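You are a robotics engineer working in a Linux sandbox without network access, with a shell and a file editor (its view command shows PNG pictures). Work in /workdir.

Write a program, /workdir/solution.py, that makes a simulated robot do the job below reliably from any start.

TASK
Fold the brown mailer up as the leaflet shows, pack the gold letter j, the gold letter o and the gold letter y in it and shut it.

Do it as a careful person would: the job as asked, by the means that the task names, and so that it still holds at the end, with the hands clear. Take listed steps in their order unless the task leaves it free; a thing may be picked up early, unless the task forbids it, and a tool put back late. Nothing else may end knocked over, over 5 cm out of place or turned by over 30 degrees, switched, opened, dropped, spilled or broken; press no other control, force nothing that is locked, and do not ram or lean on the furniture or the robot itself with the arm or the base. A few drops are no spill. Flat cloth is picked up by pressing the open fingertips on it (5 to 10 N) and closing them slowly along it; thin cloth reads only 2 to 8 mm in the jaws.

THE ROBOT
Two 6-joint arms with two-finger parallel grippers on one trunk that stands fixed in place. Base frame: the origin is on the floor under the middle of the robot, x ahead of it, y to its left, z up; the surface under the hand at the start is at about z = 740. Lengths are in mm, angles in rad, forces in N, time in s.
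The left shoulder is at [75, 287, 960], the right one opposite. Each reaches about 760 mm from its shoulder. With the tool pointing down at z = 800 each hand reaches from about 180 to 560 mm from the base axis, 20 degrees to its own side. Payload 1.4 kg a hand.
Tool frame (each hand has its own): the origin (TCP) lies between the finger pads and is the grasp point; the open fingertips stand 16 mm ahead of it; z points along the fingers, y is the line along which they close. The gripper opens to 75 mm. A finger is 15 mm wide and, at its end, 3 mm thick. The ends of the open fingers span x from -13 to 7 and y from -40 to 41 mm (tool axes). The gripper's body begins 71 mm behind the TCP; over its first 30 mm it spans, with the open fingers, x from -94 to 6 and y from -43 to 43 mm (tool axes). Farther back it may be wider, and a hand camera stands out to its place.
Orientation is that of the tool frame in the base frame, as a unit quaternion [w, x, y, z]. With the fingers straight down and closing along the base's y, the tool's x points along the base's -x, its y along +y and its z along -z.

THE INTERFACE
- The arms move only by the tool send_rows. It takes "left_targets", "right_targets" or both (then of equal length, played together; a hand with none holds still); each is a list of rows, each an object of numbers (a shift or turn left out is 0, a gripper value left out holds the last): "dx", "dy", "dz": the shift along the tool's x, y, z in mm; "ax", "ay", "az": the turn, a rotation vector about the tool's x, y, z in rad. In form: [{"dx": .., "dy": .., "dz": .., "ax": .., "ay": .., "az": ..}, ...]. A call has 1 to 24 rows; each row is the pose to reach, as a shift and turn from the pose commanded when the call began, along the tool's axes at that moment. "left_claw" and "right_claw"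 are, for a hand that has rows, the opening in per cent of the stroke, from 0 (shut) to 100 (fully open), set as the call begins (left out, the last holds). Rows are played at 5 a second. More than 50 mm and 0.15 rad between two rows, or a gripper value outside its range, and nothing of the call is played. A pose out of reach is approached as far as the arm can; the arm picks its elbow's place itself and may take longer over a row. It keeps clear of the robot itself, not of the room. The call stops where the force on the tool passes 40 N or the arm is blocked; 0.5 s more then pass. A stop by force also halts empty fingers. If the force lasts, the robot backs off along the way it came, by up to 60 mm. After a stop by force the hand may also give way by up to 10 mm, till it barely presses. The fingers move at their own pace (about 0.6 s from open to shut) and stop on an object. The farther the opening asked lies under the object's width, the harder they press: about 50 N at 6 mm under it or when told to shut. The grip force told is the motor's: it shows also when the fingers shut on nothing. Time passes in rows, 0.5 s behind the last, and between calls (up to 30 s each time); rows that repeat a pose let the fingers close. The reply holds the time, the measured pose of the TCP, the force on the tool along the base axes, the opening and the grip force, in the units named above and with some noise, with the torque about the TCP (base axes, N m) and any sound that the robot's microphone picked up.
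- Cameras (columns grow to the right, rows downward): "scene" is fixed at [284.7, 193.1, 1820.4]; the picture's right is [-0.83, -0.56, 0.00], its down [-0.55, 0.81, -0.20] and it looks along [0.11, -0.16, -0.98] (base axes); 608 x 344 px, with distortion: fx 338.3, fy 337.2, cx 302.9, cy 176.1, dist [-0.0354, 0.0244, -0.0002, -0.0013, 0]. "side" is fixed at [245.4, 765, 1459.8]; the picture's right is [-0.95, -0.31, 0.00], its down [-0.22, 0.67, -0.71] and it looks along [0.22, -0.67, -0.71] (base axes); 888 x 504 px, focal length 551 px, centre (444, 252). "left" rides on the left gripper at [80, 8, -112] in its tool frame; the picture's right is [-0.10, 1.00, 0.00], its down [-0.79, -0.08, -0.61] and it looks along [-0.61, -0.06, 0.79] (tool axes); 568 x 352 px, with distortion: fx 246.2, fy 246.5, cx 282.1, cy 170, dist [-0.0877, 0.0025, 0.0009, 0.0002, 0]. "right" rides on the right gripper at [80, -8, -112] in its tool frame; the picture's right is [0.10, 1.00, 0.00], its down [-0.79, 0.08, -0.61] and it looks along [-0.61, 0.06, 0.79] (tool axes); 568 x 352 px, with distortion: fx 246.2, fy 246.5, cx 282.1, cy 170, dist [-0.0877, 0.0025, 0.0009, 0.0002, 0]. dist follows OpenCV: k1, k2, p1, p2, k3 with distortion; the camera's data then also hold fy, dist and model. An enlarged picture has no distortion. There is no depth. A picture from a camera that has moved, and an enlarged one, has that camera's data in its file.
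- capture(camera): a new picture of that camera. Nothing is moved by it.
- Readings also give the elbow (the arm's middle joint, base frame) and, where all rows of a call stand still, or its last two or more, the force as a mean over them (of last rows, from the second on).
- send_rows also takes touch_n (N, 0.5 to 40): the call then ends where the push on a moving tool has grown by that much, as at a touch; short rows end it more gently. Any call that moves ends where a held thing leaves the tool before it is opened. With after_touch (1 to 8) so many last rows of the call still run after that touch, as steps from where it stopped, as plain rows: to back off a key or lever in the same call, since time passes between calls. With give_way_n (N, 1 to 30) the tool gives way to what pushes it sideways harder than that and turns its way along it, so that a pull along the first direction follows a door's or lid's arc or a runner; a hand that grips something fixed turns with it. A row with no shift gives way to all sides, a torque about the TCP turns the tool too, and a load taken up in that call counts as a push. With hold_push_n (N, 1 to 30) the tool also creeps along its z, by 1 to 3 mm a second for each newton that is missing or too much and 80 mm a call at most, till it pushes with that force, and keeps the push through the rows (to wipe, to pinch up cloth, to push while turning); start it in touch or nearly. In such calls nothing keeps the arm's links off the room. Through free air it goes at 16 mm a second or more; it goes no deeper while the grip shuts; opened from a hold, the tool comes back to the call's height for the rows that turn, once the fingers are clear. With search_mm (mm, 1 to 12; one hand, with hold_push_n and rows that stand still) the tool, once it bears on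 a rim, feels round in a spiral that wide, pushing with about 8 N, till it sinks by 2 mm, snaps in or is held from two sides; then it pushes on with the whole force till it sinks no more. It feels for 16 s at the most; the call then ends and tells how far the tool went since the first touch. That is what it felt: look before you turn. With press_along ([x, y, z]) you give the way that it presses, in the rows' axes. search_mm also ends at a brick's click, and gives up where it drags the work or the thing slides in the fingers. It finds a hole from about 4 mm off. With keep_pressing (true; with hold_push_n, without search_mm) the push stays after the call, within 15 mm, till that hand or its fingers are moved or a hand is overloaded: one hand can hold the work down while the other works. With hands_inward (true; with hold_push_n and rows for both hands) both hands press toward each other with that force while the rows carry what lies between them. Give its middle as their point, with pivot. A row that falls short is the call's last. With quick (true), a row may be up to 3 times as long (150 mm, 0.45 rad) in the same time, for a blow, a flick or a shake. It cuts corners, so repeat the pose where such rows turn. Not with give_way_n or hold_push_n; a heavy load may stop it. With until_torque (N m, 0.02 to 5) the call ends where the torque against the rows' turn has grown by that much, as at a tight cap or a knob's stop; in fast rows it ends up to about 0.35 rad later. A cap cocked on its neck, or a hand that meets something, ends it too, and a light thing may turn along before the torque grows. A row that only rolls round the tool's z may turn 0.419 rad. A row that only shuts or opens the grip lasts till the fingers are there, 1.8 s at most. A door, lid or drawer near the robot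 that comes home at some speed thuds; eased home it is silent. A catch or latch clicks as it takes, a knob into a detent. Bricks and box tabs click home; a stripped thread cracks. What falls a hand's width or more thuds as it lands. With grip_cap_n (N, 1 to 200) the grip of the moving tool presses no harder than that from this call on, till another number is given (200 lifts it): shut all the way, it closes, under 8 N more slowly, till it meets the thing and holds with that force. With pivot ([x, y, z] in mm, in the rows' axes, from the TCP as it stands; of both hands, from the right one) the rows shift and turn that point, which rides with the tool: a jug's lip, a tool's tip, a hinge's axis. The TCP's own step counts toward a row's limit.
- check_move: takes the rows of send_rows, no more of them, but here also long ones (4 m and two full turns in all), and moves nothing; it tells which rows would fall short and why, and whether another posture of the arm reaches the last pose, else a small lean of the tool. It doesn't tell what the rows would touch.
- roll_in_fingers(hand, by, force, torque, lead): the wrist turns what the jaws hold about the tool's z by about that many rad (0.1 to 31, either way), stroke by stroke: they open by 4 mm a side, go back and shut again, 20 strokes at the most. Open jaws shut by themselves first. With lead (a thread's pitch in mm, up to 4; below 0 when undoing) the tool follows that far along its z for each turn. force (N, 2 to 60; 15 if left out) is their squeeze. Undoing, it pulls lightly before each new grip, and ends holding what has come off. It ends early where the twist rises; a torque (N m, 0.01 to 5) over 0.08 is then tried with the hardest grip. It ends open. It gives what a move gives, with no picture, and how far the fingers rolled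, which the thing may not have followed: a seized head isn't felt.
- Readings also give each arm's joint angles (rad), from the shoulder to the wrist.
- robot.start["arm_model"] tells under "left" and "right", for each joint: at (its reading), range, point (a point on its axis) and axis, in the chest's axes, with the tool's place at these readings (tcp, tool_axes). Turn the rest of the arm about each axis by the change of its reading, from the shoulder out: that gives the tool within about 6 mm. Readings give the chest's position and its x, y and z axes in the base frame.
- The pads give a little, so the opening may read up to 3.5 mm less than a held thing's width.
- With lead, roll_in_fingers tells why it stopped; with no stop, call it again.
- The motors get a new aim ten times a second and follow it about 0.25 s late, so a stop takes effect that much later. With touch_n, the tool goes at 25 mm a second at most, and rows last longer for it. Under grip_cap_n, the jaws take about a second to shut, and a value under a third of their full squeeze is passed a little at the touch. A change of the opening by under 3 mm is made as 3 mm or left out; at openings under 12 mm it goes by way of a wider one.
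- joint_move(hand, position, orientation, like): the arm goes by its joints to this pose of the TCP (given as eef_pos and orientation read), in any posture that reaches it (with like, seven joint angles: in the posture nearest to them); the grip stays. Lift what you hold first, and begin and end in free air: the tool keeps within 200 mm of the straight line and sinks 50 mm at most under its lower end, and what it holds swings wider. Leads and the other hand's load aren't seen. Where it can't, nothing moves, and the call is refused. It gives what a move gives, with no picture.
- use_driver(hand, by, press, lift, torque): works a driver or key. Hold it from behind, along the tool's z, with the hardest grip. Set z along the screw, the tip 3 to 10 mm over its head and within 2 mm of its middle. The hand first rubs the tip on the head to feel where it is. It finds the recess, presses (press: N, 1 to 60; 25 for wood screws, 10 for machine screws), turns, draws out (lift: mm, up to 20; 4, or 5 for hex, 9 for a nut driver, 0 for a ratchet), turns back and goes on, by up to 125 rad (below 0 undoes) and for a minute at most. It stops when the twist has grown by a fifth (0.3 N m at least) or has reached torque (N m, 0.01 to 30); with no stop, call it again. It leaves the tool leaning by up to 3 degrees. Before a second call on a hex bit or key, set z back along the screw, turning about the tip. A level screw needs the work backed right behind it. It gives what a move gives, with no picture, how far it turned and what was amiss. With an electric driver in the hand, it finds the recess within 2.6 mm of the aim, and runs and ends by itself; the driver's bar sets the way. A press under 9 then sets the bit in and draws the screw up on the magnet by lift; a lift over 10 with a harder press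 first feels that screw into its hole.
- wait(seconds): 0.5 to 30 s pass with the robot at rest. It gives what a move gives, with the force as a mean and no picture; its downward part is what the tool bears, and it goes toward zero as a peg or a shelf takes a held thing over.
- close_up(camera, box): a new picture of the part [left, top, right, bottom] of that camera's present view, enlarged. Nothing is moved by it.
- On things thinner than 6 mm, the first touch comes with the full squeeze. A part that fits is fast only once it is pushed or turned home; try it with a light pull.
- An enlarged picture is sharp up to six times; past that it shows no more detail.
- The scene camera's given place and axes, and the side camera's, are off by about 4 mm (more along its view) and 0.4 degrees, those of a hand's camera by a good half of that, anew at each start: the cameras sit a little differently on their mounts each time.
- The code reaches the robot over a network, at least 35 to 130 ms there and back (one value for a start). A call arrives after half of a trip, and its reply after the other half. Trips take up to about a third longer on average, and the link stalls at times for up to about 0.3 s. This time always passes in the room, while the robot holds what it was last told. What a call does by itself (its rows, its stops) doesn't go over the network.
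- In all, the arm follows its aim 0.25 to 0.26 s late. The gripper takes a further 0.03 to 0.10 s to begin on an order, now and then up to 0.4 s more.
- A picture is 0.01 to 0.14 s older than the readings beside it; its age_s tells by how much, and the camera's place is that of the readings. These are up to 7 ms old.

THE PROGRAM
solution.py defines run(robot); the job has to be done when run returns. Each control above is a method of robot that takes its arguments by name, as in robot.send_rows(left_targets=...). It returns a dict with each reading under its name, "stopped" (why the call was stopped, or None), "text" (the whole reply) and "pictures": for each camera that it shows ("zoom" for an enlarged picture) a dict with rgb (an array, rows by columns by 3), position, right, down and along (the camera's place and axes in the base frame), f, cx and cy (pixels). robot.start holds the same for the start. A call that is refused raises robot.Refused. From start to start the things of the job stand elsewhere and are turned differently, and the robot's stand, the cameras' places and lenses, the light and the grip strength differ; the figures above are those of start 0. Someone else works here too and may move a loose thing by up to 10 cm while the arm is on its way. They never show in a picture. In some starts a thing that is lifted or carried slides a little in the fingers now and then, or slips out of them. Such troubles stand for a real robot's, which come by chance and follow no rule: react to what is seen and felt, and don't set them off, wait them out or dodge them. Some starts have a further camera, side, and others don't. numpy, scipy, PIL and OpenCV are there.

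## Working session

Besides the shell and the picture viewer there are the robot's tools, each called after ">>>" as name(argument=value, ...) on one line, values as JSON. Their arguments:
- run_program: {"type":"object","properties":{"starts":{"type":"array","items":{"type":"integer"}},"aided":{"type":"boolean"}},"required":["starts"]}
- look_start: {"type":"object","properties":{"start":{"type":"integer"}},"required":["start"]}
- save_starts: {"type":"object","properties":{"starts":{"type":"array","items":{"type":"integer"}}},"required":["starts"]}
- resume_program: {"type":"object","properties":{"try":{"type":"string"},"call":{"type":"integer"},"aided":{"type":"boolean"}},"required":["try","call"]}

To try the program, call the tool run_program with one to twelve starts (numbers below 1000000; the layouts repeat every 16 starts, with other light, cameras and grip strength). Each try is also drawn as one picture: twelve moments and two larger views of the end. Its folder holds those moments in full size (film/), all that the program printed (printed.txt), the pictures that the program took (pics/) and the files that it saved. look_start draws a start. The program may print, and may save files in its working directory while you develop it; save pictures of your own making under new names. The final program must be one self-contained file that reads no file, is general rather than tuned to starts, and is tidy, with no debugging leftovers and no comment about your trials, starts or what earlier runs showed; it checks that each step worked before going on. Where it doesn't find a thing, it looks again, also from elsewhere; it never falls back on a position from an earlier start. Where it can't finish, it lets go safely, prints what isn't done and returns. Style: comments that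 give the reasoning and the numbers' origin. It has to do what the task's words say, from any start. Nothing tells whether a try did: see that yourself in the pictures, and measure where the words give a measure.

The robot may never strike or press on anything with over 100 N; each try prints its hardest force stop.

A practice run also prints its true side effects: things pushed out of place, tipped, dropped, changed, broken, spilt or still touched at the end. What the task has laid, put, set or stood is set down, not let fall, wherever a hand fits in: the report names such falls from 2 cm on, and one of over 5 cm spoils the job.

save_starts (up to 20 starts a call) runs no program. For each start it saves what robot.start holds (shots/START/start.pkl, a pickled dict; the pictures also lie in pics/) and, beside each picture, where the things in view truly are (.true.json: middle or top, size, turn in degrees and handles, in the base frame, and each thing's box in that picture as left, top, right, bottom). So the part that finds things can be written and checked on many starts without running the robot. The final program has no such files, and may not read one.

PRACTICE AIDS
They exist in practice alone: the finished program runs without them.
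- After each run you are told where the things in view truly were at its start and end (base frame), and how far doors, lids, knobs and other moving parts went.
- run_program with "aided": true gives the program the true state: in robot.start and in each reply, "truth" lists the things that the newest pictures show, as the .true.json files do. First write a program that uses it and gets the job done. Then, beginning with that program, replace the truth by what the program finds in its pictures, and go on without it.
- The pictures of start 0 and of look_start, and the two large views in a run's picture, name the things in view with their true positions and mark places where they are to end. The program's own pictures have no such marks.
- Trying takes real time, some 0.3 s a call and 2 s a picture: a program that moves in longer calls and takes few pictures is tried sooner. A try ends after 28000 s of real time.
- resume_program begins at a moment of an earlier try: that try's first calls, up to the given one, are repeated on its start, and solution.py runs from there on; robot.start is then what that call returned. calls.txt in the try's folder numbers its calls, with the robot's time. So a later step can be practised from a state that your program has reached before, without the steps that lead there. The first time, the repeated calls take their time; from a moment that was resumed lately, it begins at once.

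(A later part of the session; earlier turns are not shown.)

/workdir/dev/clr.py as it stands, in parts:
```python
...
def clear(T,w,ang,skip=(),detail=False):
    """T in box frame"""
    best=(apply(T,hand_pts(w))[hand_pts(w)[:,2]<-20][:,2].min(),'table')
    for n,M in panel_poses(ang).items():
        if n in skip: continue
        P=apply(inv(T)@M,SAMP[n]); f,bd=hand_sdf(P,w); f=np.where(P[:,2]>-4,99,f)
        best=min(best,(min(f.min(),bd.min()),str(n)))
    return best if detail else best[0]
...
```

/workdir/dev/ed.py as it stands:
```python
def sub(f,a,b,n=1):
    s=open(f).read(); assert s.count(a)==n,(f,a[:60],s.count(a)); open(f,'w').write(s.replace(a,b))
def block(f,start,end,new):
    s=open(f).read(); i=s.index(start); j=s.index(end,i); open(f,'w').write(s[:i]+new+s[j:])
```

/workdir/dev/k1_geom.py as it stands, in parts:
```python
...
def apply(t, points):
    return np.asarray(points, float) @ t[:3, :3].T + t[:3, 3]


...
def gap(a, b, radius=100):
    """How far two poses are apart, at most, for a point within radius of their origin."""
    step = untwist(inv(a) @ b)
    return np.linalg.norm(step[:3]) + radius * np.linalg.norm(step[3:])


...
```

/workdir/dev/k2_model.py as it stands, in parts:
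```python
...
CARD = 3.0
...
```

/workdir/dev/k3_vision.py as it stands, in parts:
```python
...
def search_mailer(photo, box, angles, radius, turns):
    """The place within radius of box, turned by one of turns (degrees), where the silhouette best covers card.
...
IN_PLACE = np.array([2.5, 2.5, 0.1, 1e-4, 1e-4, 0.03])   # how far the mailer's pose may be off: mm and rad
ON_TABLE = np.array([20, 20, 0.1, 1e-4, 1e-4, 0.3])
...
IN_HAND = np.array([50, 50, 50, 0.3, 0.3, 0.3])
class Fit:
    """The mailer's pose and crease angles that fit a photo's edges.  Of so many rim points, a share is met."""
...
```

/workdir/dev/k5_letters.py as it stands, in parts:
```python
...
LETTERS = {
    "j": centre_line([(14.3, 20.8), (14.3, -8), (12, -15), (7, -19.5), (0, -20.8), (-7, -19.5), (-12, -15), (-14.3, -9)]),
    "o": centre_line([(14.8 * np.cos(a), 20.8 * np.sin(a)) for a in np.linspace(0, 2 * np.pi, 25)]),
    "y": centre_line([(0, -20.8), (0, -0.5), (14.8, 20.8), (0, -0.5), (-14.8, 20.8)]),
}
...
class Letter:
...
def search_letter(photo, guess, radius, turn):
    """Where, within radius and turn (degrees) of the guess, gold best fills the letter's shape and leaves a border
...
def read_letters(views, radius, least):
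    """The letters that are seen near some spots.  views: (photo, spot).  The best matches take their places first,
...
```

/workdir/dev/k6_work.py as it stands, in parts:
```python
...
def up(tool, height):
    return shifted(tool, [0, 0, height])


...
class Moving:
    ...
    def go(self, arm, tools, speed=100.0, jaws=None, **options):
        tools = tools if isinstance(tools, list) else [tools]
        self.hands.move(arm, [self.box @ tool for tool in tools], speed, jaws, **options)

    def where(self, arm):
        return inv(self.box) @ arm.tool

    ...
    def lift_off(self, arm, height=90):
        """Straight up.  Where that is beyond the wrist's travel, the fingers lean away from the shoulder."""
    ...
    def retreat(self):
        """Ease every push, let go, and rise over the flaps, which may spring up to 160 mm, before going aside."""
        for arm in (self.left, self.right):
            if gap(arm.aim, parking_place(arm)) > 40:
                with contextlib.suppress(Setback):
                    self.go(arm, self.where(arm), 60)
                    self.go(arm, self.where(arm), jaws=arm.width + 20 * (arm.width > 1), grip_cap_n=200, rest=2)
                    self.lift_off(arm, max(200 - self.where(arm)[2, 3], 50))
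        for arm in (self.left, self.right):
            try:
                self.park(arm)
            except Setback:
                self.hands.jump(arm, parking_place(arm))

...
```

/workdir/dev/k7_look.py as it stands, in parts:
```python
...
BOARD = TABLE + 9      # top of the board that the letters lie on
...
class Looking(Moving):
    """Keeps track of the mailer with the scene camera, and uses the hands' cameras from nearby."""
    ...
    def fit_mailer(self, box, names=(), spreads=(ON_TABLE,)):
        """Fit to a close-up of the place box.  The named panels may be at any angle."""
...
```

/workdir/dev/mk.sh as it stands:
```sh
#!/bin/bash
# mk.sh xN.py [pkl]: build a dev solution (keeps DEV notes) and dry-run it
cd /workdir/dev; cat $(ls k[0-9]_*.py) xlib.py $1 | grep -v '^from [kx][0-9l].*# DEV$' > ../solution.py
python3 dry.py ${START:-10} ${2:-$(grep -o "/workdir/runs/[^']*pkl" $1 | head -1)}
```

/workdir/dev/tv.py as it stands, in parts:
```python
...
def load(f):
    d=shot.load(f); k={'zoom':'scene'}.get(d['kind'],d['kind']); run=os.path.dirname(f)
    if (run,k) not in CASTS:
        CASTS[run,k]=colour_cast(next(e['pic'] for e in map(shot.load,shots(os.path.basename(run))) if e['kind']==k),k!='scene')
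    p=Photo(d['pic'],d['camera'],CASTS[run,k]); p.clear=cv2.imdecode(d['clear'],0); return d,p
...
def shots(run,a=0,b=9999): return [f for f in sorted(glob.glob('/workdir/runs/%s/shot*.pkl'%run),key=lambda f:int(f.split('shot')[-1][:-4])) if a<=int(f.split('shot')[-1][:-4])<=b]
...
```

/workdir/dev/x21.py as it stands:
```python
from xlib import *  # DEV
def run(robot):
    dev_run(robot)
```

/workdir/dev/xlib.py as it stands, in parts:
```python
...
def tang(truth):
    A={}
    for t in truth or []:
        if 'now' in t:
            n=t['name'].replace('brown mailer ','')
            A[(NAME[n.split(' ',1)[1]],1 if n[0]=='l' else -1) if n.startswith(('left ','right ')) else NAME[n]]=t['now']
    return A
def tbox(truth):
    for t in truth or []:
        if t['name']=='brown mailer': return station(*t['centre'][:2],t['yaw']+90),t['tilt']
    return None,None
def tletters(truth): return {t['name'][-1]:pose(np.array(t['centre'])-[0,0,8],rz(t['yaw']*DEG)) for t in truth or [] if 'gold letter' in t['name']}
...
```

```bash
cd /workdir/dev; cat k9_job.py
```

```text
from k8_fold import *  # DEV

FIRST_EAR = ("back ear", 1)
EARS = (FIRST_EAR, ("back ear", -1), ("front ear", -1), ("front ear", 1))
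SLOTS = (54, 0, -54)       # the letters' places across the floor

# Places on the table where both arms have the reach and the wrist travel for a step.
LEFT_WALL_PLACE, RIGHT_WALL_PLACE, PACKING_PLACE = station(388, 190, 22), station(382, 168, 22), station(378, 145, 0)


class Job(Folding):
    """Each step does what is still missing of its part, so that it can be repeated after a setback."""

    def __init__(self, robot):
        super().__init__(robot)
        self.ear_place = None
        self.letters, self.packed = {}, {}

    def lying(self, names, least):
        return [name for name in names if self.angles.get(name, 0) < least]

    def stand(self, names, least):
        self.survey(*names)
        return not self.lying(names, least)

    def locate(self):
        """The blank on the table is the measure for everything: the scene camera and both arms are fitted to it."""
        for arm in (self.right, self.left):
            self.hands.jump(arm, parking_place(arm))
        self.scene_error = np.eye(4)
        fit = self.find_mailer(spread=IN_SCENE, turns=range(-180, 180, 5))
        self.settle(fit)
        self.scene_error = self.box @ inv(fit.box)
        for arm in (self.left, self.right):
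            if not any(self.calibrate(arm) for _ in range(3)):
                raise Unfinished(f"the {arm.hand} hand's camera does not make out the blank")

    def carry_by_ear(self, goal):
        for _ in range(3):
            if gap(self.box, goal) > 16:
                grip = self.ear_grip(FIRST_EAR, self.angles.get("back", 0), 15)
                self.park(self.right)
                self.pinch(self.left, grip, up(grip, 70))
                self.slide(self.left, grip, goal)
                self.let_go(self.left)
                self.look()

    def stand_first_ear(self):
        self.hold_down(self.right, [0, -235, CARD])
        self.straddle(FIRST_EAR)
        self.fold_ear(self.left, FIRST_EAR)
        self.lift_off(self.right)

    def stand_ears(self):
        left, right = self.left, self.right
        if self.ear_place is None:      # 15 mm to the left keeps the turning blank off what lies to its right
            self.ear_place = station(np.clip(self.box[0, 3], 372, 405), max(self.box[1, 3] + 15, 200), 0)
        self.carry_by_ear(self.ear_place)
        ears = self.lying(EARS, 65)
        for name in self.lying([("inner", 1), ("inner", -1)], 5) + self.lying(ears, 35):
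            self.straddle(name)
        for arm, spot, banks in ((left, [0, -140, CARD], (22, 10)), (right, [-20, 60, CARD], (40, 25, 10))):
            own, other = [ear for ear in ears[::-1] if ear[1] == arm.side], self.hands.other(arm)
            if own:
                self.hold_down(other, spot, banks)
                for ear in own:
                    self.fold_ear(arm, ear)
                self.lift_off(other)
                self.park(other)

    def crease_flaps(self):
        self.carry_by_ear(self.ear_place)
        for arm, peak in ((self.left, 92), (self.right, 56)):
            other = self.hands.other(arm)
            if self.angles.get(("outer", arm.side), 0) < 0.3 * (peak - 25):
                if ("outer", arm.side) in self.angles:      # the finger missed the flap's end before
                    self.straddle(("inner", arm.side))
                self.park(arm)
                self.hold_down(other, [-10, -20 * arm.side, CARD], (25, 12))
                self.raise_flap(arm, peak)
                self.lift_off(other)

    def flaps_creased(self):
        self.survey(("outer", 1), ("outer", -1))
        return self.angles["outer", 1] > 20 and self.angles["outer", -1] > 8

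    def build_left_wall(self):
        if self.angles["outer", 1] < 75:
            # The beam that carries the arms bounds the left hand's press on the rim, by the motors' readings.
            press = self.palm(1, -3, 0, 26)
            places = [shifted(LEFT_WALL_PLACE, [x, 0, 0]) for x in range(0, 26, 5)]
            self.carry_by_ear(next((place for place in places if self.left.margin(place @ press) > 0), places[-1]))
            self.prop_walls()
        self.roll_in(self.left)
        self.lift_off(self.right, 100)

    def build_right_wall(self):
        self.hold_wall(RIGHT_WALL_PLACE)
        self.roll_in(self.right)
        self.park(self.right)
        self.look()
        self.slide(self.left, self.where(self.left), PACKING_PLACE)
        self.leave_wall(self.left)

    def wall_stands(self, side):
        """Seated tabs click; and a flap that is not held springs open, which shows from above.
        The ears let front and back lean out by 4 degrees under one rim, and by 1 or 2 under both."""
        ends = ("back", "front")
        if self.hands.clicks >= 2:
            self.angles.update({**dict.fromkeys((*flap(side), *EARS), 90), **dict.fromkeys(ends, 87 if side == 1 else 88.5)})
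            self.survey(("outer", side))
            self.hands.clicks = 0
            if self.angles["outer", side] > 75:
                self.angles["outer", side] = 90
                self.locked.update(flap(side), () if side == 1 else (*ends, *EARS))
                return True
        self.angles.update(zip(flap(side), (45, 5, 22)))
        self.survey(*ends * (side == 1), *flap(side)[::2])
        if self.angles["outer", side] > 75:      # rolled in, it stands on its tabs beside their slots
            self.angles.update(zip(flap(side), (90, 70, 110)))
        return False

    def plan_packing(self, name, slots):
        """Best first: (cost, slot, arm, frame of the grip, its width, lean, tool when set down, letter's pose then)."""
        letter = self.letters[name]
        others = [other.points() for other in self.letters.values() if other is not letter]
        packed = [other.points() for other in self.packed.values()]
        plans = []
        for arm in (self.right, self.left):
            choices = pick_choices(arm, letter, self.box, others)
            choices = [c for c in choices if c[2] < 25][:3] + [c for c in choices if c[2] >= 25][:4]
            for slot, (cost, *grip) in itertools.product(slots, choices):
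                price, *placing = place_choice(arm, letter, *grip, self.box, slot, packed)
                plans.append((cost + price, slot, arm, *grip, *placing))
            if any(plan[0] < 10 for plan in plans):
                break
        return sorted((plan for plan in plans if plan[0] < np.inf), key=lambda plan: plan[0])

    def pack_letters(self):
        if gap(self.box, PACKING_PLACE) > 30:
            self.hold_wall(PACKING_PLACE)
            self.leave_wall(self.left)
            self.look()
        names = [name for name in LETTERS if name not in self.packed]
        self.letters = self.find_letters(names)
        names = [name for name in LETTERS if name in self.letters]
        for name in names:
            self.packed.pop(name, None)
        slots = sorted(SLOTS, key=lambda v: -min([abs(v - p.place[1, 3]) for p in self.packed.values()], default=0))[:len(names)]
        costs = {(name, plan[1]): plan[0] for name in names for plan in self.plan_packing(name, slots)[::-1]}
        slots = min(itertools.permutations(slots), key=lambda order: sum(costs.get(key, 50) for key in zip(names, order)))
        for name, slot in zip(names, slots):
            plans = self.plan_packing(name, [slot])
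            if not plans:
                raise Setback(f"no hand can take the letter {name}")
            self.note("plan %s %.1f slot %d w%d lean %d" % (name, plans[0][0], slot, plans[0][4], plans[0][5]), arm=plans[0][2])  # DEV
            self.pack(self.letters[name], *plans[0][2:])

    def pack(self, letter, arm, frame, width, lean, down, lying):
        def check_grip():
            expect(arm.width > 3, f"the letter {letter.name} is not in the fingers")

        self.park(self.hands.other(arm))
        self.travel(arm, inv(self.box) @ backed_off(pad_at(letter.place @ frame, lean), 95), min(width + 22, 75))
        seen = self.see_letter(arm, letter)
        if seen.score < 0.6 or gap(seen.place, letter.place, 40) > 28:
            raise Setback(f"the letter {letter.name} has been moved")
        grip = pad_at(seen.place @ frame, lean)
        self.reach(arm, [inv(self.box) @ backed_off(grip, distance) for distance in (70, 30, 8, 0)])
        self.go(arm, inv(self.box) @ arm.aim, jaws=0, grip_cap_n=9, rest=6)      # the letters are soft
        self.note("grip " + letter.name)  # DEV
        check_grip()
        load = letter.points(inv(pad_at(frame, lean))) * 1.25
        try:
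            self.go(arm, inv(self.box) @ up(grip, 30), 60)
            check_grip()
            for _ in range(3):
                self.travel(arm, up(down, 100), load=load, speed=170)
                check_grip()
                if self.look() < 10:
                    break
            self.reach(arm, [up(down, height) for height in (90, 24, 6, -1)])
        except Setback:
            if arm.width > 3:      # back to where it lay, so that letting go does not drop it
                self.travel(arm, inv(self.box) @ up(grip, 30), load=load, speed=120)
                self.go(arm, inv(self.box) @ grip, 60)
            raise
        self.note("down " + letter.name)  # DEV
        check_grip()
        self.go(arm, inv(self.box) @ arm.aim, jaws=width + 10, grip_cap_n=200, rest=1)
        self.go(arm, [backed_off(self.where(arm), 20), up(down, 100)], 120)
        self.packed[letter.name] = Letter(letter.name, letter.line, lying)
        del self.letters[letter.name]

    def letters_packed(self):
        """A letter that was set down inside, but is not made out there, must at least not be seen outside."""
        self.survey()
        inside = self.look_inside()
        for name, letter in inside.items():
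            self.packed[name] = Letter(name, letter.line, inv(self.box) @ letter.place)
        if len(inside) < len(LETTERS):
            for name in self.find_letters([]):
                self.packed.pop(name, None)
        return len(self.packed) == len(LETTERS)

    def fold_wings(self):
        for arm in (self.right, self.left):
            other = self.hands.other(arm)
            if self.lying([("wing", arm.side)], 68):
                self.hold_lid(other)
                self.fold_wing(arm)
                self.park(arm)
                self.release_lid(other)
                self.park(other)

    def fold_tuck(self):
        self.hold_lid(self.right)
        self.crease_tuck(self.right)

    def close_lid(self):
        self.shut_lid(self.left)

    def lid_shut(self):
        """Brown furniture behind the mailer can make a shut lid look ajar, but not the other way round."""
        self.survey("lid", "tuck")
        views = ((self.left, pose([-10, 190, 112], attitude(-90, 32))), (self.right, pose([-20, -180, 140], attitude(75, 22))),
                 (self.left, pose([-25, 165, 150], attitude(-72, 15))))
        self.angles["lid"] = next((angle for angle in itertools.starmap(self.lid_angle, views) if angle > 86), self.angles["lid"] - 10)
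        if self.angles["lid"] > 86: [self.lid_angle(*view) for view in views[1:]]  # DEV
        return self.angles["lid"] > 86 and self.angles["tuck"] > 70

    def steps(self):
        """What is to be done, in the leaflet's order, how, and the check that it has been."""
        return [
            ("standing the first ear up", self.stand_first_ear, lambda: self.stand([FIRST_EAR], 65)),
            ("standing the other ears up", self.stand_ears, lambda: self.stand(EARS, 65)),
            ("creasing the side flaps", self.crease_flaps, self.flaps_creased),
            ("raising front and back and locking the left wall", self.build_left_wall, lambda: self.wall_stands(1)),
            ("locking the right wall", self.build_right_wall, lambda: self.wall_stands(-1)),
            ("packing the letters", self.pack_letters, self.letters_packed),
            ("folding the lid's wings in", self.fold_wings, lambda: self.stand([("wing", 1), ("wing", -1)], 68)),
            ("folding the tuck flap", self.fold_tuck, lambda: self.stand(["tuck"], 25)),
            ("shutting the lid", self.close_lid, self.lid_shut),
        ]

    def attempt(self, what, action, check):
        for _ in range(4):
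            for part in (action, check):
                try:
                    if part():
                        return
                except Setback as setback:
                    print(f"Setback in {what}: {setback}.")
                    self.retreat()
        raise Unfinished(f"{what} did not work in four attempts")


def run(robot):
    job = Job(robot)
    steps = job.steps()
    try:
        job.locate()
        while steps:
            job.attempt(*steps[0])
            steps.pop(0)
    except (Unfinished, Setback, robot.Refused) as trouble:
        with contextlib.suppress(Setback, robot.Refused):
            job.retreat()
        print(f"Stopped: {trouble}.  Not done: {'; '.join(step[0] for step in steps)}.")
    else:
        print("The mailer is folded up, holds the three letters and is shut.")
```

```bash
cd /workdir/dev; cat tv.py t2.py; cat k3_vision.py
```

```text
from xlib import *; import glob, shot
CASTS={}
def load(f):
    d=shot.load(f); k={'zoom':'scene'}.get(d['kind'],d['kind']); run=os.path.dirname(f)
    if (run,k) not in CASTS:
        CASTS[run,k]=colour_cast(next(e['pic'] for e in map(shot.load,shots(os.path.basename(run))) if e['kind']==k),k!='scene')
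    p=Photo(d['pic'],d['camera'],CASTS[run,k]); p.clear=cv2.imdecode(d['clear'],0); return d,p
def draw(p,box,A):
    im=p.picture['rgb'].copy(); im[p.clear==0]=im[p.clear==0]//2+np.uint8([0,0,90])
    f,n,at,ac=rim_of(p,box,A); o=find_edges(p,at,ac,3)
    for a,k in zip(at,o): cv2.circle(im,tuple(np.round(a).astype(int).tolist()),1,(0,255,0) if abs(k)<1.5 else (255,0,0),-1)
    return im
def grid(ims,cols,k=1.,out='/workdir/pics/m.png'):
    h=max(m.shape[0] for t,m in ims); w=max(m.shape[1] for t,m in ims); M=np.zeros((h*((len(ims)-1)//cols+1),w*cols,3),np.uint8)
    for i,(t,m) in enumerate(ims):
        m=m.copy(); cv2.putText(m,str(t),(3,22),0,.8,(255,255,0),2); M[i//cols*h:i//cols*h+m.shape[0],i%cols*w:i%cols*w+m.shape[1]]=m
    cv2.imwrite(out,cv2.resize(M,None,fx=k,fy=k,interpolation=cv2.INTER_AREA)[...,::-1])
def shots(run,a=0,b=9999): return [f for f in sorted(glob.glob('/workdir/runs/%s/shot*.pkl'%run),key=lambda f:int(f.split('shot')[-1][:-4])) if a<=int(f.split('shot')[-1][:-4])<=b]
if __name__=='__main__':
    L=[load(f) for f in shots(sys.argv[1],int(sys.argv[2]),int(sys.argv[3]))]
    grid([(d['call'],p.picture['rgb']) for d,p in L],int(sys.argv[4]),float(sys.argv[5]))
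from tv import *
import multiprocessing as mp
def one(f):
    d,p=load(f)
    if d['kind']!='zoom' or d['G'] is None or d['stage'] in('','pack_letters'): return None
    b,t=tbox(d['truth'])
    if b is None or t>1: return None
    b=d['G']@b; A=d['angles']
    if gap(b,d['box'])>40: return None
    T=tang(d['truth'])
    if any(abs(T[n]-A.get(n,0))>15 for n in T): return None
    W=Looking.__new__(Looking); W.angles=A; W.locked=d['locked']; W.scene_photo=lambda *a:p
    out=[]
    for off in ([0,0,0],[0,14,0],[3,-22,0]):
        fit=W.fit_mailer(d['box']@pose(off),(),[IN_PLACE,ON_TABLE]); out.append(np.r_[diff(b,fit.box),fit.share*100])
    return f,d['stage'],diff(b,d['box']),out
if __name__=='__main__':
    F=[f for r in (108,111,113) for f in shots('055_start%d'%r,60,640)]
    R=[r for r in mp.Pool(2).map(one,F) if r]
    E=np.array([r[3] for r in R]); print(len(R),'rms',np.sqrt((E[...,:3]**2).mean(0)).round(2).tolist())
    for f,s,b,o in R:
        if max(np.abs(x[:2]).max() for x in o)>5 or min(x[3] for x in o)<80: print(f[-16:-4],s[:12],b.round(),*[x.round() for x in o])
from k2_model import *  # DEV

# --------------------------------------------------------------------------
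# Pictures.  Colours are told by the logarithm of red over blue, which shadows
# do not change: 0 on the grey table, about 0.45 on card, over 1 on gold.
# --------------------------------------------------------------------------


def camera_pose(picture):
    left, _, right = np.linalg.svd(np.array([picture["right"], picture["down"], picture["along"]], float).T)
    return pose(picture["position"], left @ right)


def sample(layer, at, outside=0.0):
    return map_coordinates(layer, np.moveaxis(at, -1, 0)[::-1], order=1, cval=outside, output=float)


def colours(picture):
    """The logarithms of red over blue and of green over both."""
    red, green, blue = np.moveaxis(picture["rgb"].astype(np.float32) + 8, 2, 0)
    return np.log(red / blue), np.log(green / np.sqrt(red * blue))


def colour_cast(picture, on_hand):
    """The two logarithms of the grey table, which fills most of the scene camera's picture.  A hand's camera
    has the gripper at the foot of its picture, and that is 0.045 redder."""
    hue, leaf = colours(picture)
    if on_hand:
        rows, columns = hue.shape
        gripper = np.s_[rows * 5 // 6:, columns // 3:columns * 2 // 3]
        return np.median(hue[gripper]) - 0.045, np.median(leaf[gripper])
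    grey = (picture["rgb"][..., 1] > 60) & (np.abs(hue) < 0.3) & (np.abs(leaf) < 0.15)
    return np.median(hue[grey]), np.median(leaf[grey])


class Photo:
    """A picture with its camera's true pose, and each pixel's likeness to card and to gold, from 0 to 1."""

    def __init__(self, picture, camera, cast):
        self.picture, self.camera = picture, camera
        red, green, blue = np.moveaxis(picture["rgb"].astype(np.float32) + 8, 2, 0)
        self.brown, self.grey = red - blue * np.exp(cast[0]), (red + green + blue) / 3
        hue, leaf = (cv2.blur(layer - float(off), (2, 2)) for layer, off in zip(colours(picture), cast))
        self.card = np.clip((hue - 0.12) / 0.16, 0, 1) * np.clip((leaf + 0.07) / 0.05, 0, 1)      # not reddish wood
        self.gold = np.clip((hue - 0.7) / 0.25, 0, 1) * np.clip((leaf - 0.08) / 0.1, 0, 1)
        self.clear = np.ones(red.shape, np.uint8)      # 0 where the robot is in the way

    def pixels(self, points):
        seen, lens = apply(inv(self.camera), points), self.picture
        x, y = np.moveaxis(seen[..., :2] / np.maximum(seen[..., 2:], 10), -1, 0)
        if lens.get("dist") is not None:
            k1, k2, p1, p2, k3 = lens["dist"]
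            r2 = np.minimum(x * x + y * y, 2.8)        # the lens model folds back far outside the picture
            k = 1 + k1 * r2 + k2 * r2 ** 2 + k3 * r2 ** 3
            x, y = x * k + 2 * p1 * x * y + p2 * (r2 + 2 * x * x), y * k + p1 * (r2 + 2 * y * y) + 2 * p2 * x * y
        return np.stack([lens["cx"] + lens["f"] * x, lens["cy"] + lens.get("fy", lens["f"]) * y], -1)

    def hide(self, parts):
        for points in parts:
            cv2.fillConvexPoly(self.clear, cv2.convexHull(self.pixels(points).astype(np.int32)), 0)

    def shape(self, box, angles):
        """The mailer's silhouette."""
        mask = np.zeros_like(self.clear)
        for faces in edge_points(box, angles):
            for face in self.pixels(faces):
                cv2.fillPoly(mask, [np.round(face * 8).astype(np.int32)], 1, shift=3)
        return mask

    def evidence(self):
        """Above zero where there is card, below where there is none, zero where that cannot be seen."""
        return (2 * self.card - 1) * self.clear


def level_grid(centre, half, step):
    """Points of a level square; columns run along x, rows along y."""
    ticks = np.arange(-round(half / step), round(half / step) + 1) * step
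    return centre + np.stack(np.broadcast_arrays(ticks[None], ticks[:, None], 0), -1)


def search_mailer(photo, box, angles, radius, turns):
    """The place within radius of box, turned by one of turns (degrees), where the silhouette best covers card.
    Both are laid out on the table's plane in cells of 4 mm."""
    seen = sample(photo.evidence(), photo.pixels(level_grid(box[:3, 3], 400 + radius, 4))).astype(np.float32)
    eye, best = photo.camera[:3, 3], (-np.inf, box)
    for turn in turns:
        trial = box @ pose(matrix=rz(turn * DEG))
        shape = np.zeros((201, 201), np.float32)
        for faces in edge_points(trial, angles):
            cast = eye + (faces[1] - eye) * (eye[2] - TABLE) / (eye[2] - faces[1][:, 2:])
            cv2.fillPoly(shape, [np.round((cast - trial[:3, 3])[:, :2] / 4 + 100).astype(np.int32)], 1)
        # Card in a border of 20 mm counts against a place, or any brown furniture would fit.
        scores = cv2.matchTemplate(seen, 2 * shape - cv2.dilate(shape, np.ones((11, 11))), cv2.TM_CCORR)
        _, score, _, cell = cv2.minMaxLoc(scores)
        if score > best[0]:
            best = score, shifted(trial, [*(np.array(cell) - len(scores) // 2) * 4, 0])
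    return best[1]


def rim_of(photo, box, angles):
    """The edge points that lie on the silhouette in plain view: face, number, pixel and outward direction."""
    points, directions = np.concatenate(edge_points(box, angles), 1), edge_directions(box, angles)
    at = photo.pixels(points)
    along = photo.pixels(points[0] + directions) - at[0]
    length = np.linalg.norm(along, axis=1)
    numbers = np.tile(np.flatnonzero(length > 0.3 * np.median(length[length > 0])), 2)      # not seen end on
    across = along[numbers][:, ::-1] * [1, -1] / length[numbers, None] * np.repeat([1, -1], len(numbers) // 2)[:, None]
    faces = ((at[:, numbers] * across).sum(2)).argmax(0)
    at, shape = at[faces, numbers], photo.shape(box, angles)
    keep = np.all([sample(shape, at + k * across) < 0.3 for k in (2, 4.5, 7)]
                  + [sample(photo.clear, at + k * across) > 0.9 for k in (-6, 6)], 0)
    return faces[keep], numbers[keep], at[keep], across[keep]


def find_edges(photo, at, across, reach):
    """Seek the step from card to table within reach pixels across each rim point.  Gives its offset, or nan.
    The wider the search, the broader a band of card it asks for, to pass over other things' brown edges."""
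    band = max(8, reach)       # in half pixels
    steps = np.arange(-2 * reach - band, 2 * reach + band + 1) / 2
    lines = at[:, None] + across[:, None] * steps[:, None]
    brown, grey, clear = (np.mean([sample(layer, lines + k * across[:, None, ::-1] * [1, -1]) for k in (-1, 0, 1)], 0)
                          for layer in (photo.brown, photo.grey, photo.clear))
    hue = np.where(clear > 0.9, np.clip(brown / (grey + 1), 0, 0.45), np.nan)
    windows = np.lib.stride_tricks.sliding_window_view(hue, 2 * band + 1, axis=1)
    drop = np.nan_to_num(windows[..., 1:band - 2].mean(2) - windows[..., band + 3:-1].mean(2))
    best = np.argmax(drop - 0.002 * np.abs(steps[band:-band]), 1)
    rows, near = np.arange(len(at))[:, None], best[:, None] + band + np.arange(-8, 9)
    weight = np.maximum(-np.diff(brown[rows, near]), 0) ** 2 + 1e-9
    offset = (weight * (steps[near[:, 1:]] - 0.25)).sum(1) / weight.sum(1)
    return np.where(drop[rows[:, 0], best] > 0.18, offset, np.nan)


IN_PLACE = np.array([2.5, 2.5, 0.1, 1e-4, 1e-4, 0.03])   # how far the mailer's pose may be off: mm and rad
ON_TABLE = np.array([20, 20, 0.1, 1e-4, 1e-4, 0.3])
IN_SCENE = np.array([40, 40, 6, 0.007, 0.007, 0.3])      # with the stated errors of the scene camera
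IN_HAND = np.array([50, 50, 50, 0.3, 0.3, 0.3])


class Fit:
    """The mailer's pose and crease angles that fit a photo's edges.  Of so many rim points, a share is met."""

    def __init__(self, photo, box, angles, spread, play=None):
        play = play or {}      # by how many degrees some panels may be off their angles
        scale = np.r_[spread, list(play.values())]

        def state(x):
            moved = x * scale
            return box @ twist(moved[:6]), {**angles, **{n: angles.get(n, 0) + a for n, a in zip(play, moved[6:])}}

        x = np.zeros(len(scale))
        for reach in (24, 14, 7, 4, 3)[int(spread[0] < 10):]:
            faces, numbers, at, across = rim_of(photo, *state(x))
            offset = find_edges(photo, at, across, reach)
            good = np.isfinite(offset)
            found = (at * across).sum(1) + offset

            def misfit(x):
                points = np.concatenate(edge_points(*state(x)), 1)[faces[good], numbers[good]]
                off = ((photo.pixels(points) * across[good]).sum(1) - found[good]) / max(reach / 6, 0.6)
                return np.r_[np.sign(off) * np.sqrt(np.log1p(off ** 2)), x]      # stray edges count little

            fit = least_squares(misfit, x, max_nfev=8, ftol=1e-3, x_scale="jac")
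            x = fit.x
        self.box, self.angles = state(x)
        self.points = len(at)
        self.share = (np.abs(fit.fun[:-len(x)]) < 1.4).sum() / max(self.points, 30)
        self.information = (fit.jac.T @ fit.jac / np.outer(scale, scale))[:6, :6]


def panel_angle(photo, box, angles, name, trials):
    """The one of trials at which the panel explains most card; where nothing tells, the nearest to angles."""
    evidence = photo.evidence()
    return max(trials, key=lambda angle: (evidence * photo.shape(box, {**angles, name: angle})).sum()
               - 0.5 * abs(angle - angles.get(name, 0)))
```

```bash
cd /workdir/dev; cat > t10.py <<'EOF'
from tv import *
import multiprocessing as mp
def one(run):
    out=[]
    for f in shots(run):
        d=shot.load(f)
        if d['kind'] in('left','right') and d['stage']=='':
            d,p=load(f)
            if p.clear.mean()>0 and d['call']%3==0:
                fit=max((Fit(p,g,{},IN_HAND) for g in (d['box'],search_mailer(p,d['box'],{},60,range(-12,13,3)))),key=lambda f:f.share)
                out.append('%s%.2f/%d'%(d['kind'][0],fit.share,fit.points))
        elif d['kind'] in('left','right') and d['stage']=='pack_letters':
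            d,p=load(f); T=tletters(d['truth']); G=d['G']
            # letter nearest the tool
            n=min(T,key=lambda n:np.linalg.norm(T[n][:3,3]-d['camera'][:3,3]))
            if T[n][2,3]>745:
                l=Letter(n,LETTERS[n],G@T[n]); l.place[2,3]=BOARD
                s=search_letter(p,l,24,24); out.append('%s:%.2f e%.1f'%(n,s.score,gap(s.place,l.place,0)))
            else:
                fd=read_letters([(p,apply(d['box'],[0,v,CARD])) for v in(-50,0,50)],36,.55); out.append('in '+' '.join('%s%.2f'%(n,l.score) for n,l in fd.items()))
        elif d['kind']=='zoom' and d['G'] is not None and d['call']%7==0 and d['stage'] not in('','pack_letters'):
            d,p=load(f); b,t=tbox(d['truth']); T=tang(d['truth']); A=d['angles']
            if b is None or t>1 or gap(d['G']@b,d['box'])>40 or any(abs(T[n]-A.get(n,0))>15 for n in T): continue
            W=Looking.__new__(Looking); W.angles=A; W.locked=d['locked']; W.scene_photo=lambda *a:p
            fit=W.fit_mailer(d['box'],(),[IN_PLACE,ON_TABLE]); out.append('z%.2f e%.1f'%(fit.share,gap(fit.box,d['G']@b,0)))
    return run,out
if __name__=='__main__':
    runs=sorted(os.path.basename(r) for r in glob.glob('/workdir/runs/056_start*') if os.path.isdir(r))
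    for r,o in mp.Pool(2).imap(one,runs): print(r[-3:],*o)
EOF
time python3 t10.py
```

```text
129 l1.00/166 l0.92/282 l0.99/190 l0.98/171 l1.00/156 l1.00/150 l1.00/188 l0.99/124 r0.00/0 r0.95/254 r0.99/169 r1.00/244 r0.98/183 r0.99/181 r0.94/221 r1.00/206
130 l1.00/99 l0.94/210 l0.98/161 l0.96/140 l1.00/136 l0.99/106 l1.00/143 l0.90/239 z1.00 e0.5 z0.99 e0.2 z1.00 e0.4 y:0.00 e39.2 y:0.65 e2.4 y:0.91 e2.1 in y0.95 o0.93 j0.87
132 l1.00/96 l0.88/281 l0.98/202 l0.96/180 l1.00/125 l1.00/147 l0.85/234 l1.00/166 z1.00 e0.1 z1.00 e0.3 z1.00 e0.1 z0.99 e0.5 z1.00 e0.5 z0.99 e0.9 j:0.92 e4.8 o:0.84 e7.5 y:0.80 e11.1 in j0.93 y0.91 o0.90
133 l1.00/93 l0.99/242 l1.00/147 l1.00/164 l1.00/151 l0.99/171 l0.97/162 l0.99/195 z1.00 e0.5 z1.00 e0.3
134 l1.00/86 l0.96/284 l1.00/165 l1.00/161 l0.98/157 l1.00/142 l1.00/145 l1.00/181 z0.96 e0.1 z0.91 e0.2 z0.96 e0.7 z1.00 e1.4 z1.00 e0.6 z1.00 e1.2 z1.00 e0.5 z0.99 e0.8 o:0.81 e4.5 o:0.88 e3.4 y:0.93 e3.8 in y0.91 o0.91 j0.89 z1.00 e1.4
135 l1.00/93 l0.82/245 l0.98/169 l0.98/124 l1.00/104 l0.96/195 l0.99/110 l0.98/104 z1.00 e0.2 z1.00 e0.7 z0.99 e1.0 z0.67 e13.6
136 l1.00/136 l0.87/257 l1.00/172 l0.92/170 l1.00/133 l1.00/112 l0.96/167 l0.89/202 z1.00 e0.7 z1.00 e0.9 z0.95 e1.0 z1.00 e0.9 z1.00 e0.8 z0.99 e0.6 z0.98 e1.4 z0.99 e0.6 o:0.79 e2.1 y:0.85 e3.4 y:0.91 e2.4 in j0.92 o0.90 y0.88 z0.98 e1.0 z0.97 e1.5
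137 l0.50/15 l0.86/270 l0.97/168 l0.98/137 l1.00/131 l0.84/172 l0.88/241 l1.00/158 z1.00 e0.7 z1.00 e0.7 z1.00 e0.8 z1.00 e0.6 z0.97 e0.5 y:0.00 e39.2 y:0.54 e2.5 y:0.92 e1.1 in y0.93 o0.92 j0.83 z1.00 e0.5
138 l0.98/43 l0.79/235 l0.99/155 l0.96/174 l0.99/126 l0.96/203 l0.99/127 l0.99/145 z1.00 e0.1 z1.00 e0.0 z1.00 e0.1 z1.00 e1.8 z1.00 e1.5 z0.94 e1.6 z1.00 e2.3 z0.98 e1.7 y:0.00 e39.2 y:0.64 e1.8 y:0.90 e1.2 in y0.94 o0.91 j0.84 z0.98 e0.9
140 l0.98/122 l0.84/244 l0.93/197 l0.99/149 l0.97/181 l0.99/126 l0.99/160 l0.83/217 z1.00 e0.1 z1.00 e0.0 z1.00 e0.1 z1.00 e0.5 z1.00 e0.4 z0.98 e0.7 y:0.00 e39.2 y:0.61 e2.1 y:0.92 e2.1 in y0.94 o0.93 j0.88 z0.99 e0.6 z0.97 e2.1
142 l0.98/155 l0.98/243 l0.99/181 l0.99/146 l1.00/168 l1.00/173 l0.97/206 l0.99/133 z1.00 e0.4 z1.00 e1.3 z0.99 e0.5 z0.98 e1.1 j:0.91 e2.1 o:0.84 e1.2 y:0.87 e2.0 in y0.94 j0.80 o0.80 z0.99 e1.4
143 l1.00/74 l0.97/237 l0.99/186 l0.98/158 l0.98/119 l0.99/163 l0.95/155 l0.99/219 z1.00 e0.1 z1.00 e0.3 z1.00 e0.8 z0.98 e0.4 z0.97 e0.5 z1.00 e0.7 z0.69 e2.9 z0.96 e1.2
real	0m26.935s
user	0m51.272s
sys	0m0.801s
```

```bash
cd /workdir/dev; python3 - <<'EOF'
from ed import *
sub('k6_work.py',"""                    self.lift_off(arm, max(200 - self.where(arm)[2, 3], 50))""","""                    self.go(arm, up(self.where(arm), 30), 20)      # walls that spring open at once tip the mailer over
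                    self.lift_off(arm, max(200 - self.where(arm)[2, 3], 50))""")
EOF
START=3 ./mk.sh x21.py 2>&1 | grep -v tight | tail -5
```

```text
dry ok, calls 393
left 7 [1.4 1.2 1.5 1.  1.1 3. ]
right 7 [0.8 0.6 1.1 0.8 0.9 2.2]
DONE 393 393
```

>>> run_program(starts=[144,145,146,147,149,151,152,153,155,156,157,159], aided=true)

```text
start 144: the program ran to its end; ended at 986 s after 521 calls; force stops 2, the hardest at 40 N; side effects: none; picture: runs/057_start144/film.png
truly, at the start (base frame, mm): brown mailer middle [359.0, 178.0, 741.0], turned -94.0 degrees; gold letter j middle [430.0, -298.0, 757.0], turned -148.0 degrees; brown mailer inside top [363.0, 177.0, 743.0], turned -94.0 degrees; gold letter o middle [384.0, -223.0, 757.0], turned -148.0 degrees; gold letter y middle [338.0, -148.0, 757.0], turned -148.0 degrees; brown mailer front wall middle [260.0, 184.0, 741.0], turned to 0.0 degrees (shut 90.0, open 0.0); brown mailer right front ear middle [253.0, 62.0, 741.0], turned to -0.0 degrees (shut 90.0, open 0.0); brown mailer right inner wall middle [345.0, -39.0, 741.0], turned to 0.0 degrees (shut 90.0, open 0.0); order board middle [384.0, -223.0, 744.0], turned -148.0 degrees; brown mailer right outer wall middle [350.0, 42.0, 741.0], turned to 0.0 degrees (shut 90.0, open 0.0); brown mailer right wall top middle [347.0, 1.0, 741.0], turned to 0.0 degrees (shut 90.0, open 0.0); brown mailer back wall middle [458.0, 171.0, 741.0], turned to -0.0 degrees (shut 90.0, open 0.0); brown mailer left front ear middle [269.0, 306.0, 741.0], turned to -0.0 degrees (shut 90.0, open 0.0); brown mailer right back ear middle [448.0, 49.0, 741.0], turned to 0.0 degrees (shut 90.0, open 0.0); brown mailer left outer wall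 middle [368.0, 313.0, 741.0], turned to 0.0 degrees (shut 90.0, open 0.0); brown mailer left back ear middle [464.0, 294.0, 741.0], turned to 0.0 degrees (shut 90.0, open 0.0)
truly, at the end (base frame, mm): brown mailer middle [377.0, 152.0, 741.0], turned -92.0 degrees; gold letter j middle [383.0, 207.0, 751.0], turned -93.0 degrees; brown mailer inside top [381.0, 152.0, 743.0], turned -92.0 degrees; gold letter o middle [370.0, 151.0, 751.0], turned -92.0 degrees; gold letter y middle [402.0, 101.0, 751.0], turned 166.0 degrees; brown mailer left wall top middle [380.0, 247.0, 817.0], turned to 90.0 degrees (shut 90.0, open 0.0); brown mailer left front ear middle [345.0, 248.0, 778.0], turned to 89.6 degrees (shut 90.0, open 0.0); brown mailer left outer wall middle [380.0, 251.0, 779.0], turned to 89.6 degrees (shut 90.0, open 0.0); brown mailer left inner wall middle [379.0, 244.0, 780.0], turned to 89.4 degrees (shut 90.0, open 0.0); brown mailer left lid wing middle [381.0, 240.0, 786.0], turned to 89.2 degrees (shut 90.0, open 0.0); brown mailer left back ear middle [413.0, 246.0, 777.0], turned to 89.6 degrees (shut 90.0, open 0.0)
truly, parts that move: brown mailer front wall turns from 90 (shut) to 0 (open) degrees: 0 at the start, -2.5 to 92.2 on the way, 89.3 at the end; brown mailer right front ear turns from 90 (shut) to 0 (open) degrees: -0 at the start, -0 to 172 on the way, 89.6 at the end; brown mailer right inner wall turns from 90 (shut) to 0 (open) degrees: 0 at the start, 0 to 110 on the way, 86.6 at the end; brown mailer right outer wall turns from 90 (shut) to 0 (open) degrees: 0 at the start, -0.2 to 90.3 on the way, 89.7 at the end; brown mailer right wall top turns from 90 (shut) to 0 (open) degrees: 0 at the start, -1 to 98.2 on the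 way, 92.9 at the end; brown mailer back wall turns from 90 (shut) to 0 (open) degrees: -0 at the start, -0.9 to 91 on the way, 91 at the end; brown mailer left front ear turns from 90 (shut) to 0 (open) degrees: -0 at the start, -0 to 172 on the way, 89.6 at the end; brown mailer right back ear turns from 90 (shut) to 0 (open) degrees: 0 at the start, 0 to 171.8 on the way, 89.6 at the end
DONE 521 986.4

start 145: the program ran to its end; ended at 1016 s after 525 calls; force stops 0; side effects: none; picture: runs/057_start145/film.png
truly, at the start (base frame, mm): brown mailer middle [452.0, 265.0, 741.0], turned -81.0 degrees; gold letter j middle [440.0, -59.0, 757.0], turned 97.0 degrees; brown mailer inside top [456.0, 266.0, 743.0], turned -81.0 degrees; gold letter o middle [528.0, -49.0, 757.0], turned 97.0 degrees; gold letter y middle [615.0, -38.0, 757.0], turned 97.0 degrees; brown mailer front wall middle [354.0, 250.0, 741.0], turned to 0.0 degrees (shut 90.0, open 0.0); brown mailer left front ear middle [336.0, 371.0, 741.0], turned to -0.0 degrees (shut 90.0, open 0.0); brown mailer right front ear middle [374.0, 129.0, 741.0], turned to -0.0 degrees (shut 90.0, open 0.0); brown mailer left outer wall middle [431.0, 400.0, 741.0], turned to 0.0 degrees (shut 90.0, open 0.0); brown mailer left wall top middle [424.0, 440.0, 741.0], turned to 0.0 degrees (shut 90.0, open 0.0); brown mailer right outer wall middle [473.0, 131.0, 741.0], turned to 0.0 degrees (shut 90.0, open 0.0); brown mailer back wall middle [550.0, 281.0, 741.0], turned to -0.0 degrees (shut 90.0, open 0.0); brown mailer left inner wall middle [418.0, 480.0, 741.0], turned to 0.0 degrees (shut 90.0, open 0.0); brown mailer right wall top middle [479.0, 91.0, 741.0], turned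 to 0.0 degrees (shut 90.0, open 0.0); brown mailer left back ear middle [529.0, 402.0, 741.0], turned to 0.0 degrees (shut 90.0, open 0.0); brown mailer right back ear middle [567.0, 159.0, 741.0], turned to 0.0 degrees (shut 90.0, open 0.0)
truly, at the end (base frame, mm): brown mailer middle [395.0, 144.0, 741.0], turned -91.0 degrees; gold letter j middle [415.0, 199.0, 751.0], turned 55.0 degrees; brown mailer inside top [399.0, 144.0, 743.0], turned -91.0 degrees; gold letter o middle [376.0, 144.0, 751.0], turned 80.0 degrees; gold letter y middle [395.0, 83.0, 751.0], turned 92.0 degrees; brown mailer left wall top middle [396.0, 239.0, 816.0], turned to 92.4 degrees (shut 90.0, open 0.0); brown mailer left front ear middle [362.0, 240.0, 778.0], turned to 89.6 degrees (shut 90.0, open 0.0); brown mailer left outer wall middle [396.0, 242.0, 779.0], turned to 89.7 degrees (shut 90.0, open 0.0); brown mailer left inner wall middle [396.0, 235.0, 779.0], turned to 87.0 degrees (shut 90.0, open 0.0); brown mailer left lid wing middle [398.0, 231.0, 786.0], turned to 89.2 degrees (shut 90.0, open 0.0)
truly, parts that move: brown mailer front wall turns from 90 (shut) to 0 (open) degrees: 0 at the start, -0.1 to 92.2 on the way, 89.3 at the end; brown mailer left front ear turns from 90 (shut) to 0 (open) degrees: -0 at the start, -0 to 172 on the way, 89.6 at the end; brown mailer right front ear turns from 90 (shut) to 0 (open) degrees: -0 at the start, -0 to 172 on the way, 89.6 at the end; brown mailer left outer wall turns from 90 (shut) to 0 (open) degrees: 0 at the start, -0.1 to 92.4 on the way, 89.7 at the end; brown mailer left wall top turns from 90 (shut) to 0 (open) degrees: 0 at the start, -1.3 to 98.8 on the way, 92.4 at the end; brown mailer right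 outer wall turns from 90 (shut) to 0 (open) degrees: 0 at the start, -0.1 to 90.3 on the way, 89.7 at the end; brown mailer back wall turns from 90 (shut) to 0 (open) degrees: -0 at the start, -0.1 to 91 on the way, 91 at the end; brown mailer left inner wall turns from 90 (shut) to 0 (open) degrees: 0 at the start, 0 to 99.3 on the way, 87 at the end
DONE 525 1015.5

start 146: the program ran to its end; ended at 1201 s after 589 calls; force stops 0; side effects: none; picture: runs/057_start146/film.png
truly, at the start (base frame, mm): brown mailer middle [335.0, 117.0, 741.0], turned -68.0 degrees; gold letter j middle [534.0, -303.0, 757.0], turned -117.0 degrees; brown mailer inside top [339.0, 119.0, 743.0], turned -68.0 degrees; gold letter o middle [456.0, -263.0, 757.0], turned -117.0 degrees; gold letter y middle [377.0, -223.0, 757.0], turned -117.0 degrees; brown mailer front wall middle [243.0, 80.0, 741.0], turned to 0.0 degrees (shut 90.0, open 0.0); brown mailer right front ear middle [291.0, -33.0, 741.0], turned to -0.0 degrees (shut 90.0, open 0.0); order board middle [456.0, -263.0, 744.0], turned -117.0 degrees; brown mailer right outer wall middle [386.0, -9.0, 741.0], turned to 0.0 degrees (shut 90.0, open 0.0); brown mailer right inner wall middle [417.0, -84.0, 741.0], turned to 0.0 degrees (shut 90.0, open 0.0); brown mailer left front ear middle [198.0, 194.0, 741.0], turned to -0.0 degrees (shut 90.0, open 0.0); brown mailer right wall top middle [402.0, -46.0, 741.0], turned to 0.0 degrees (shut 90.0, open 0.0); brown mailer left outer wall middle [284.0, 243.0, 741.0], turned to 0.0 degrees (shut 90.0, open 0.0); brown mailer back wall middle [427.0, 155.0, 741.0], turned to -0.0 degrees (shut 90.0, open 0.0); brown mailer right back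 ear middle [472.0, 41.0, 741.0], turned to 0.0 degrees (shut 90.0, open 0.0); brown mailer left wall top middle [268.0, 281.0, 741.0], turned to 0.0 degrees (shut 90.0, open 0.0)
truly, at the end (base frame, mm): brown mailer middle [386.0, 156.0, 741.0], turned -90.0 degrees; gold letter j middle [369.0, 110.0, 751.0], turned 0.0 degrees; brown mailer inside top [390.0, 156.0, 743.0], turned -90.0 degrees; gold letter o middle [416.0, 159.0, 751.0], turned -107.0 degrees; brown mailer left wall top middle [387.0, 252.0, 816.0], turned to 91.9 degrees (shut 90.0, open 0.0); brown mailer left front ear middle [353.0, 252.0, 778.0], turned to 89.6 degrees (shut 90.0, open 0.0); brown mailer left outer wall middle [387.0, 255.0, 779.0], turned to 89.6 degrees (shut 90.0, open 0.0); brown mailer left inner wall middle [387.0, 248.0, 779.0], turned to 87.6 degrees (shut 90.0, open 0.0); brown mailer left lid wing middle [388.0, 244.0, 786.0], turned to 89.2 degrees (shut 90.0, open 0.0); brown mailer left back ear middle [420.0, 251.0, 777.0], turned to 89.6 degrees (shut 90.0, open 0.0)
truly, parts that move: brown mailer front wall turns from 90 (shut) to 0 (open) degrees: 0 at the start, -1.6 to 92.2 on the way, 89.3 at the end; brown mailer right front ear turns from 90 (shut) to 0 (open) degrees: -0 at the start, -0 to 172 on the way, 89.6 at the end; brown mailer right outer wall turns from 90 (shut) to 0 (open) degrees: 0 at the start, -0.2 to 90.4 on the way, 89.7 at the end; brown mailer right inner wall turns from 90 (shut) to 0 (open) degrees: 0 at the start, 0 to 129.4 on the way, 98.7 at the end; brown mailer left front ear turns from 90 (shut) to 0 (open) degrees: -0 at the start, -0 to 172 on the way, 89.6 at the end; brown mailer right wall top turns from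 90 (shut) to 0 (open) degrees: 0 at the start, -1.3 to 82 on the way, 80.7 at the end; brown mailer left outer wall turns from 90 (shut) to 0 (open) degrees: 0 at the start, -0.1 to 92.8 on the way, 89.6 at the end; brown mailer back wall turns from 90 (shut) to 0 (open) degrees: -0 at the start, -0.7 to 91 on the way, 91 at the end
Setback in standing the first ear up: a panel's end slips from the finger.
Setback in raising front and back and locking the left wall: a pose was out of the left arm's reach.
DONE 589 1200.5

start 147: the program ran to its end; ended at 1043 s after 525 calls; force stops 1, the hardest at 40 N; side effects: none; picture: runs/057_start147/film.png
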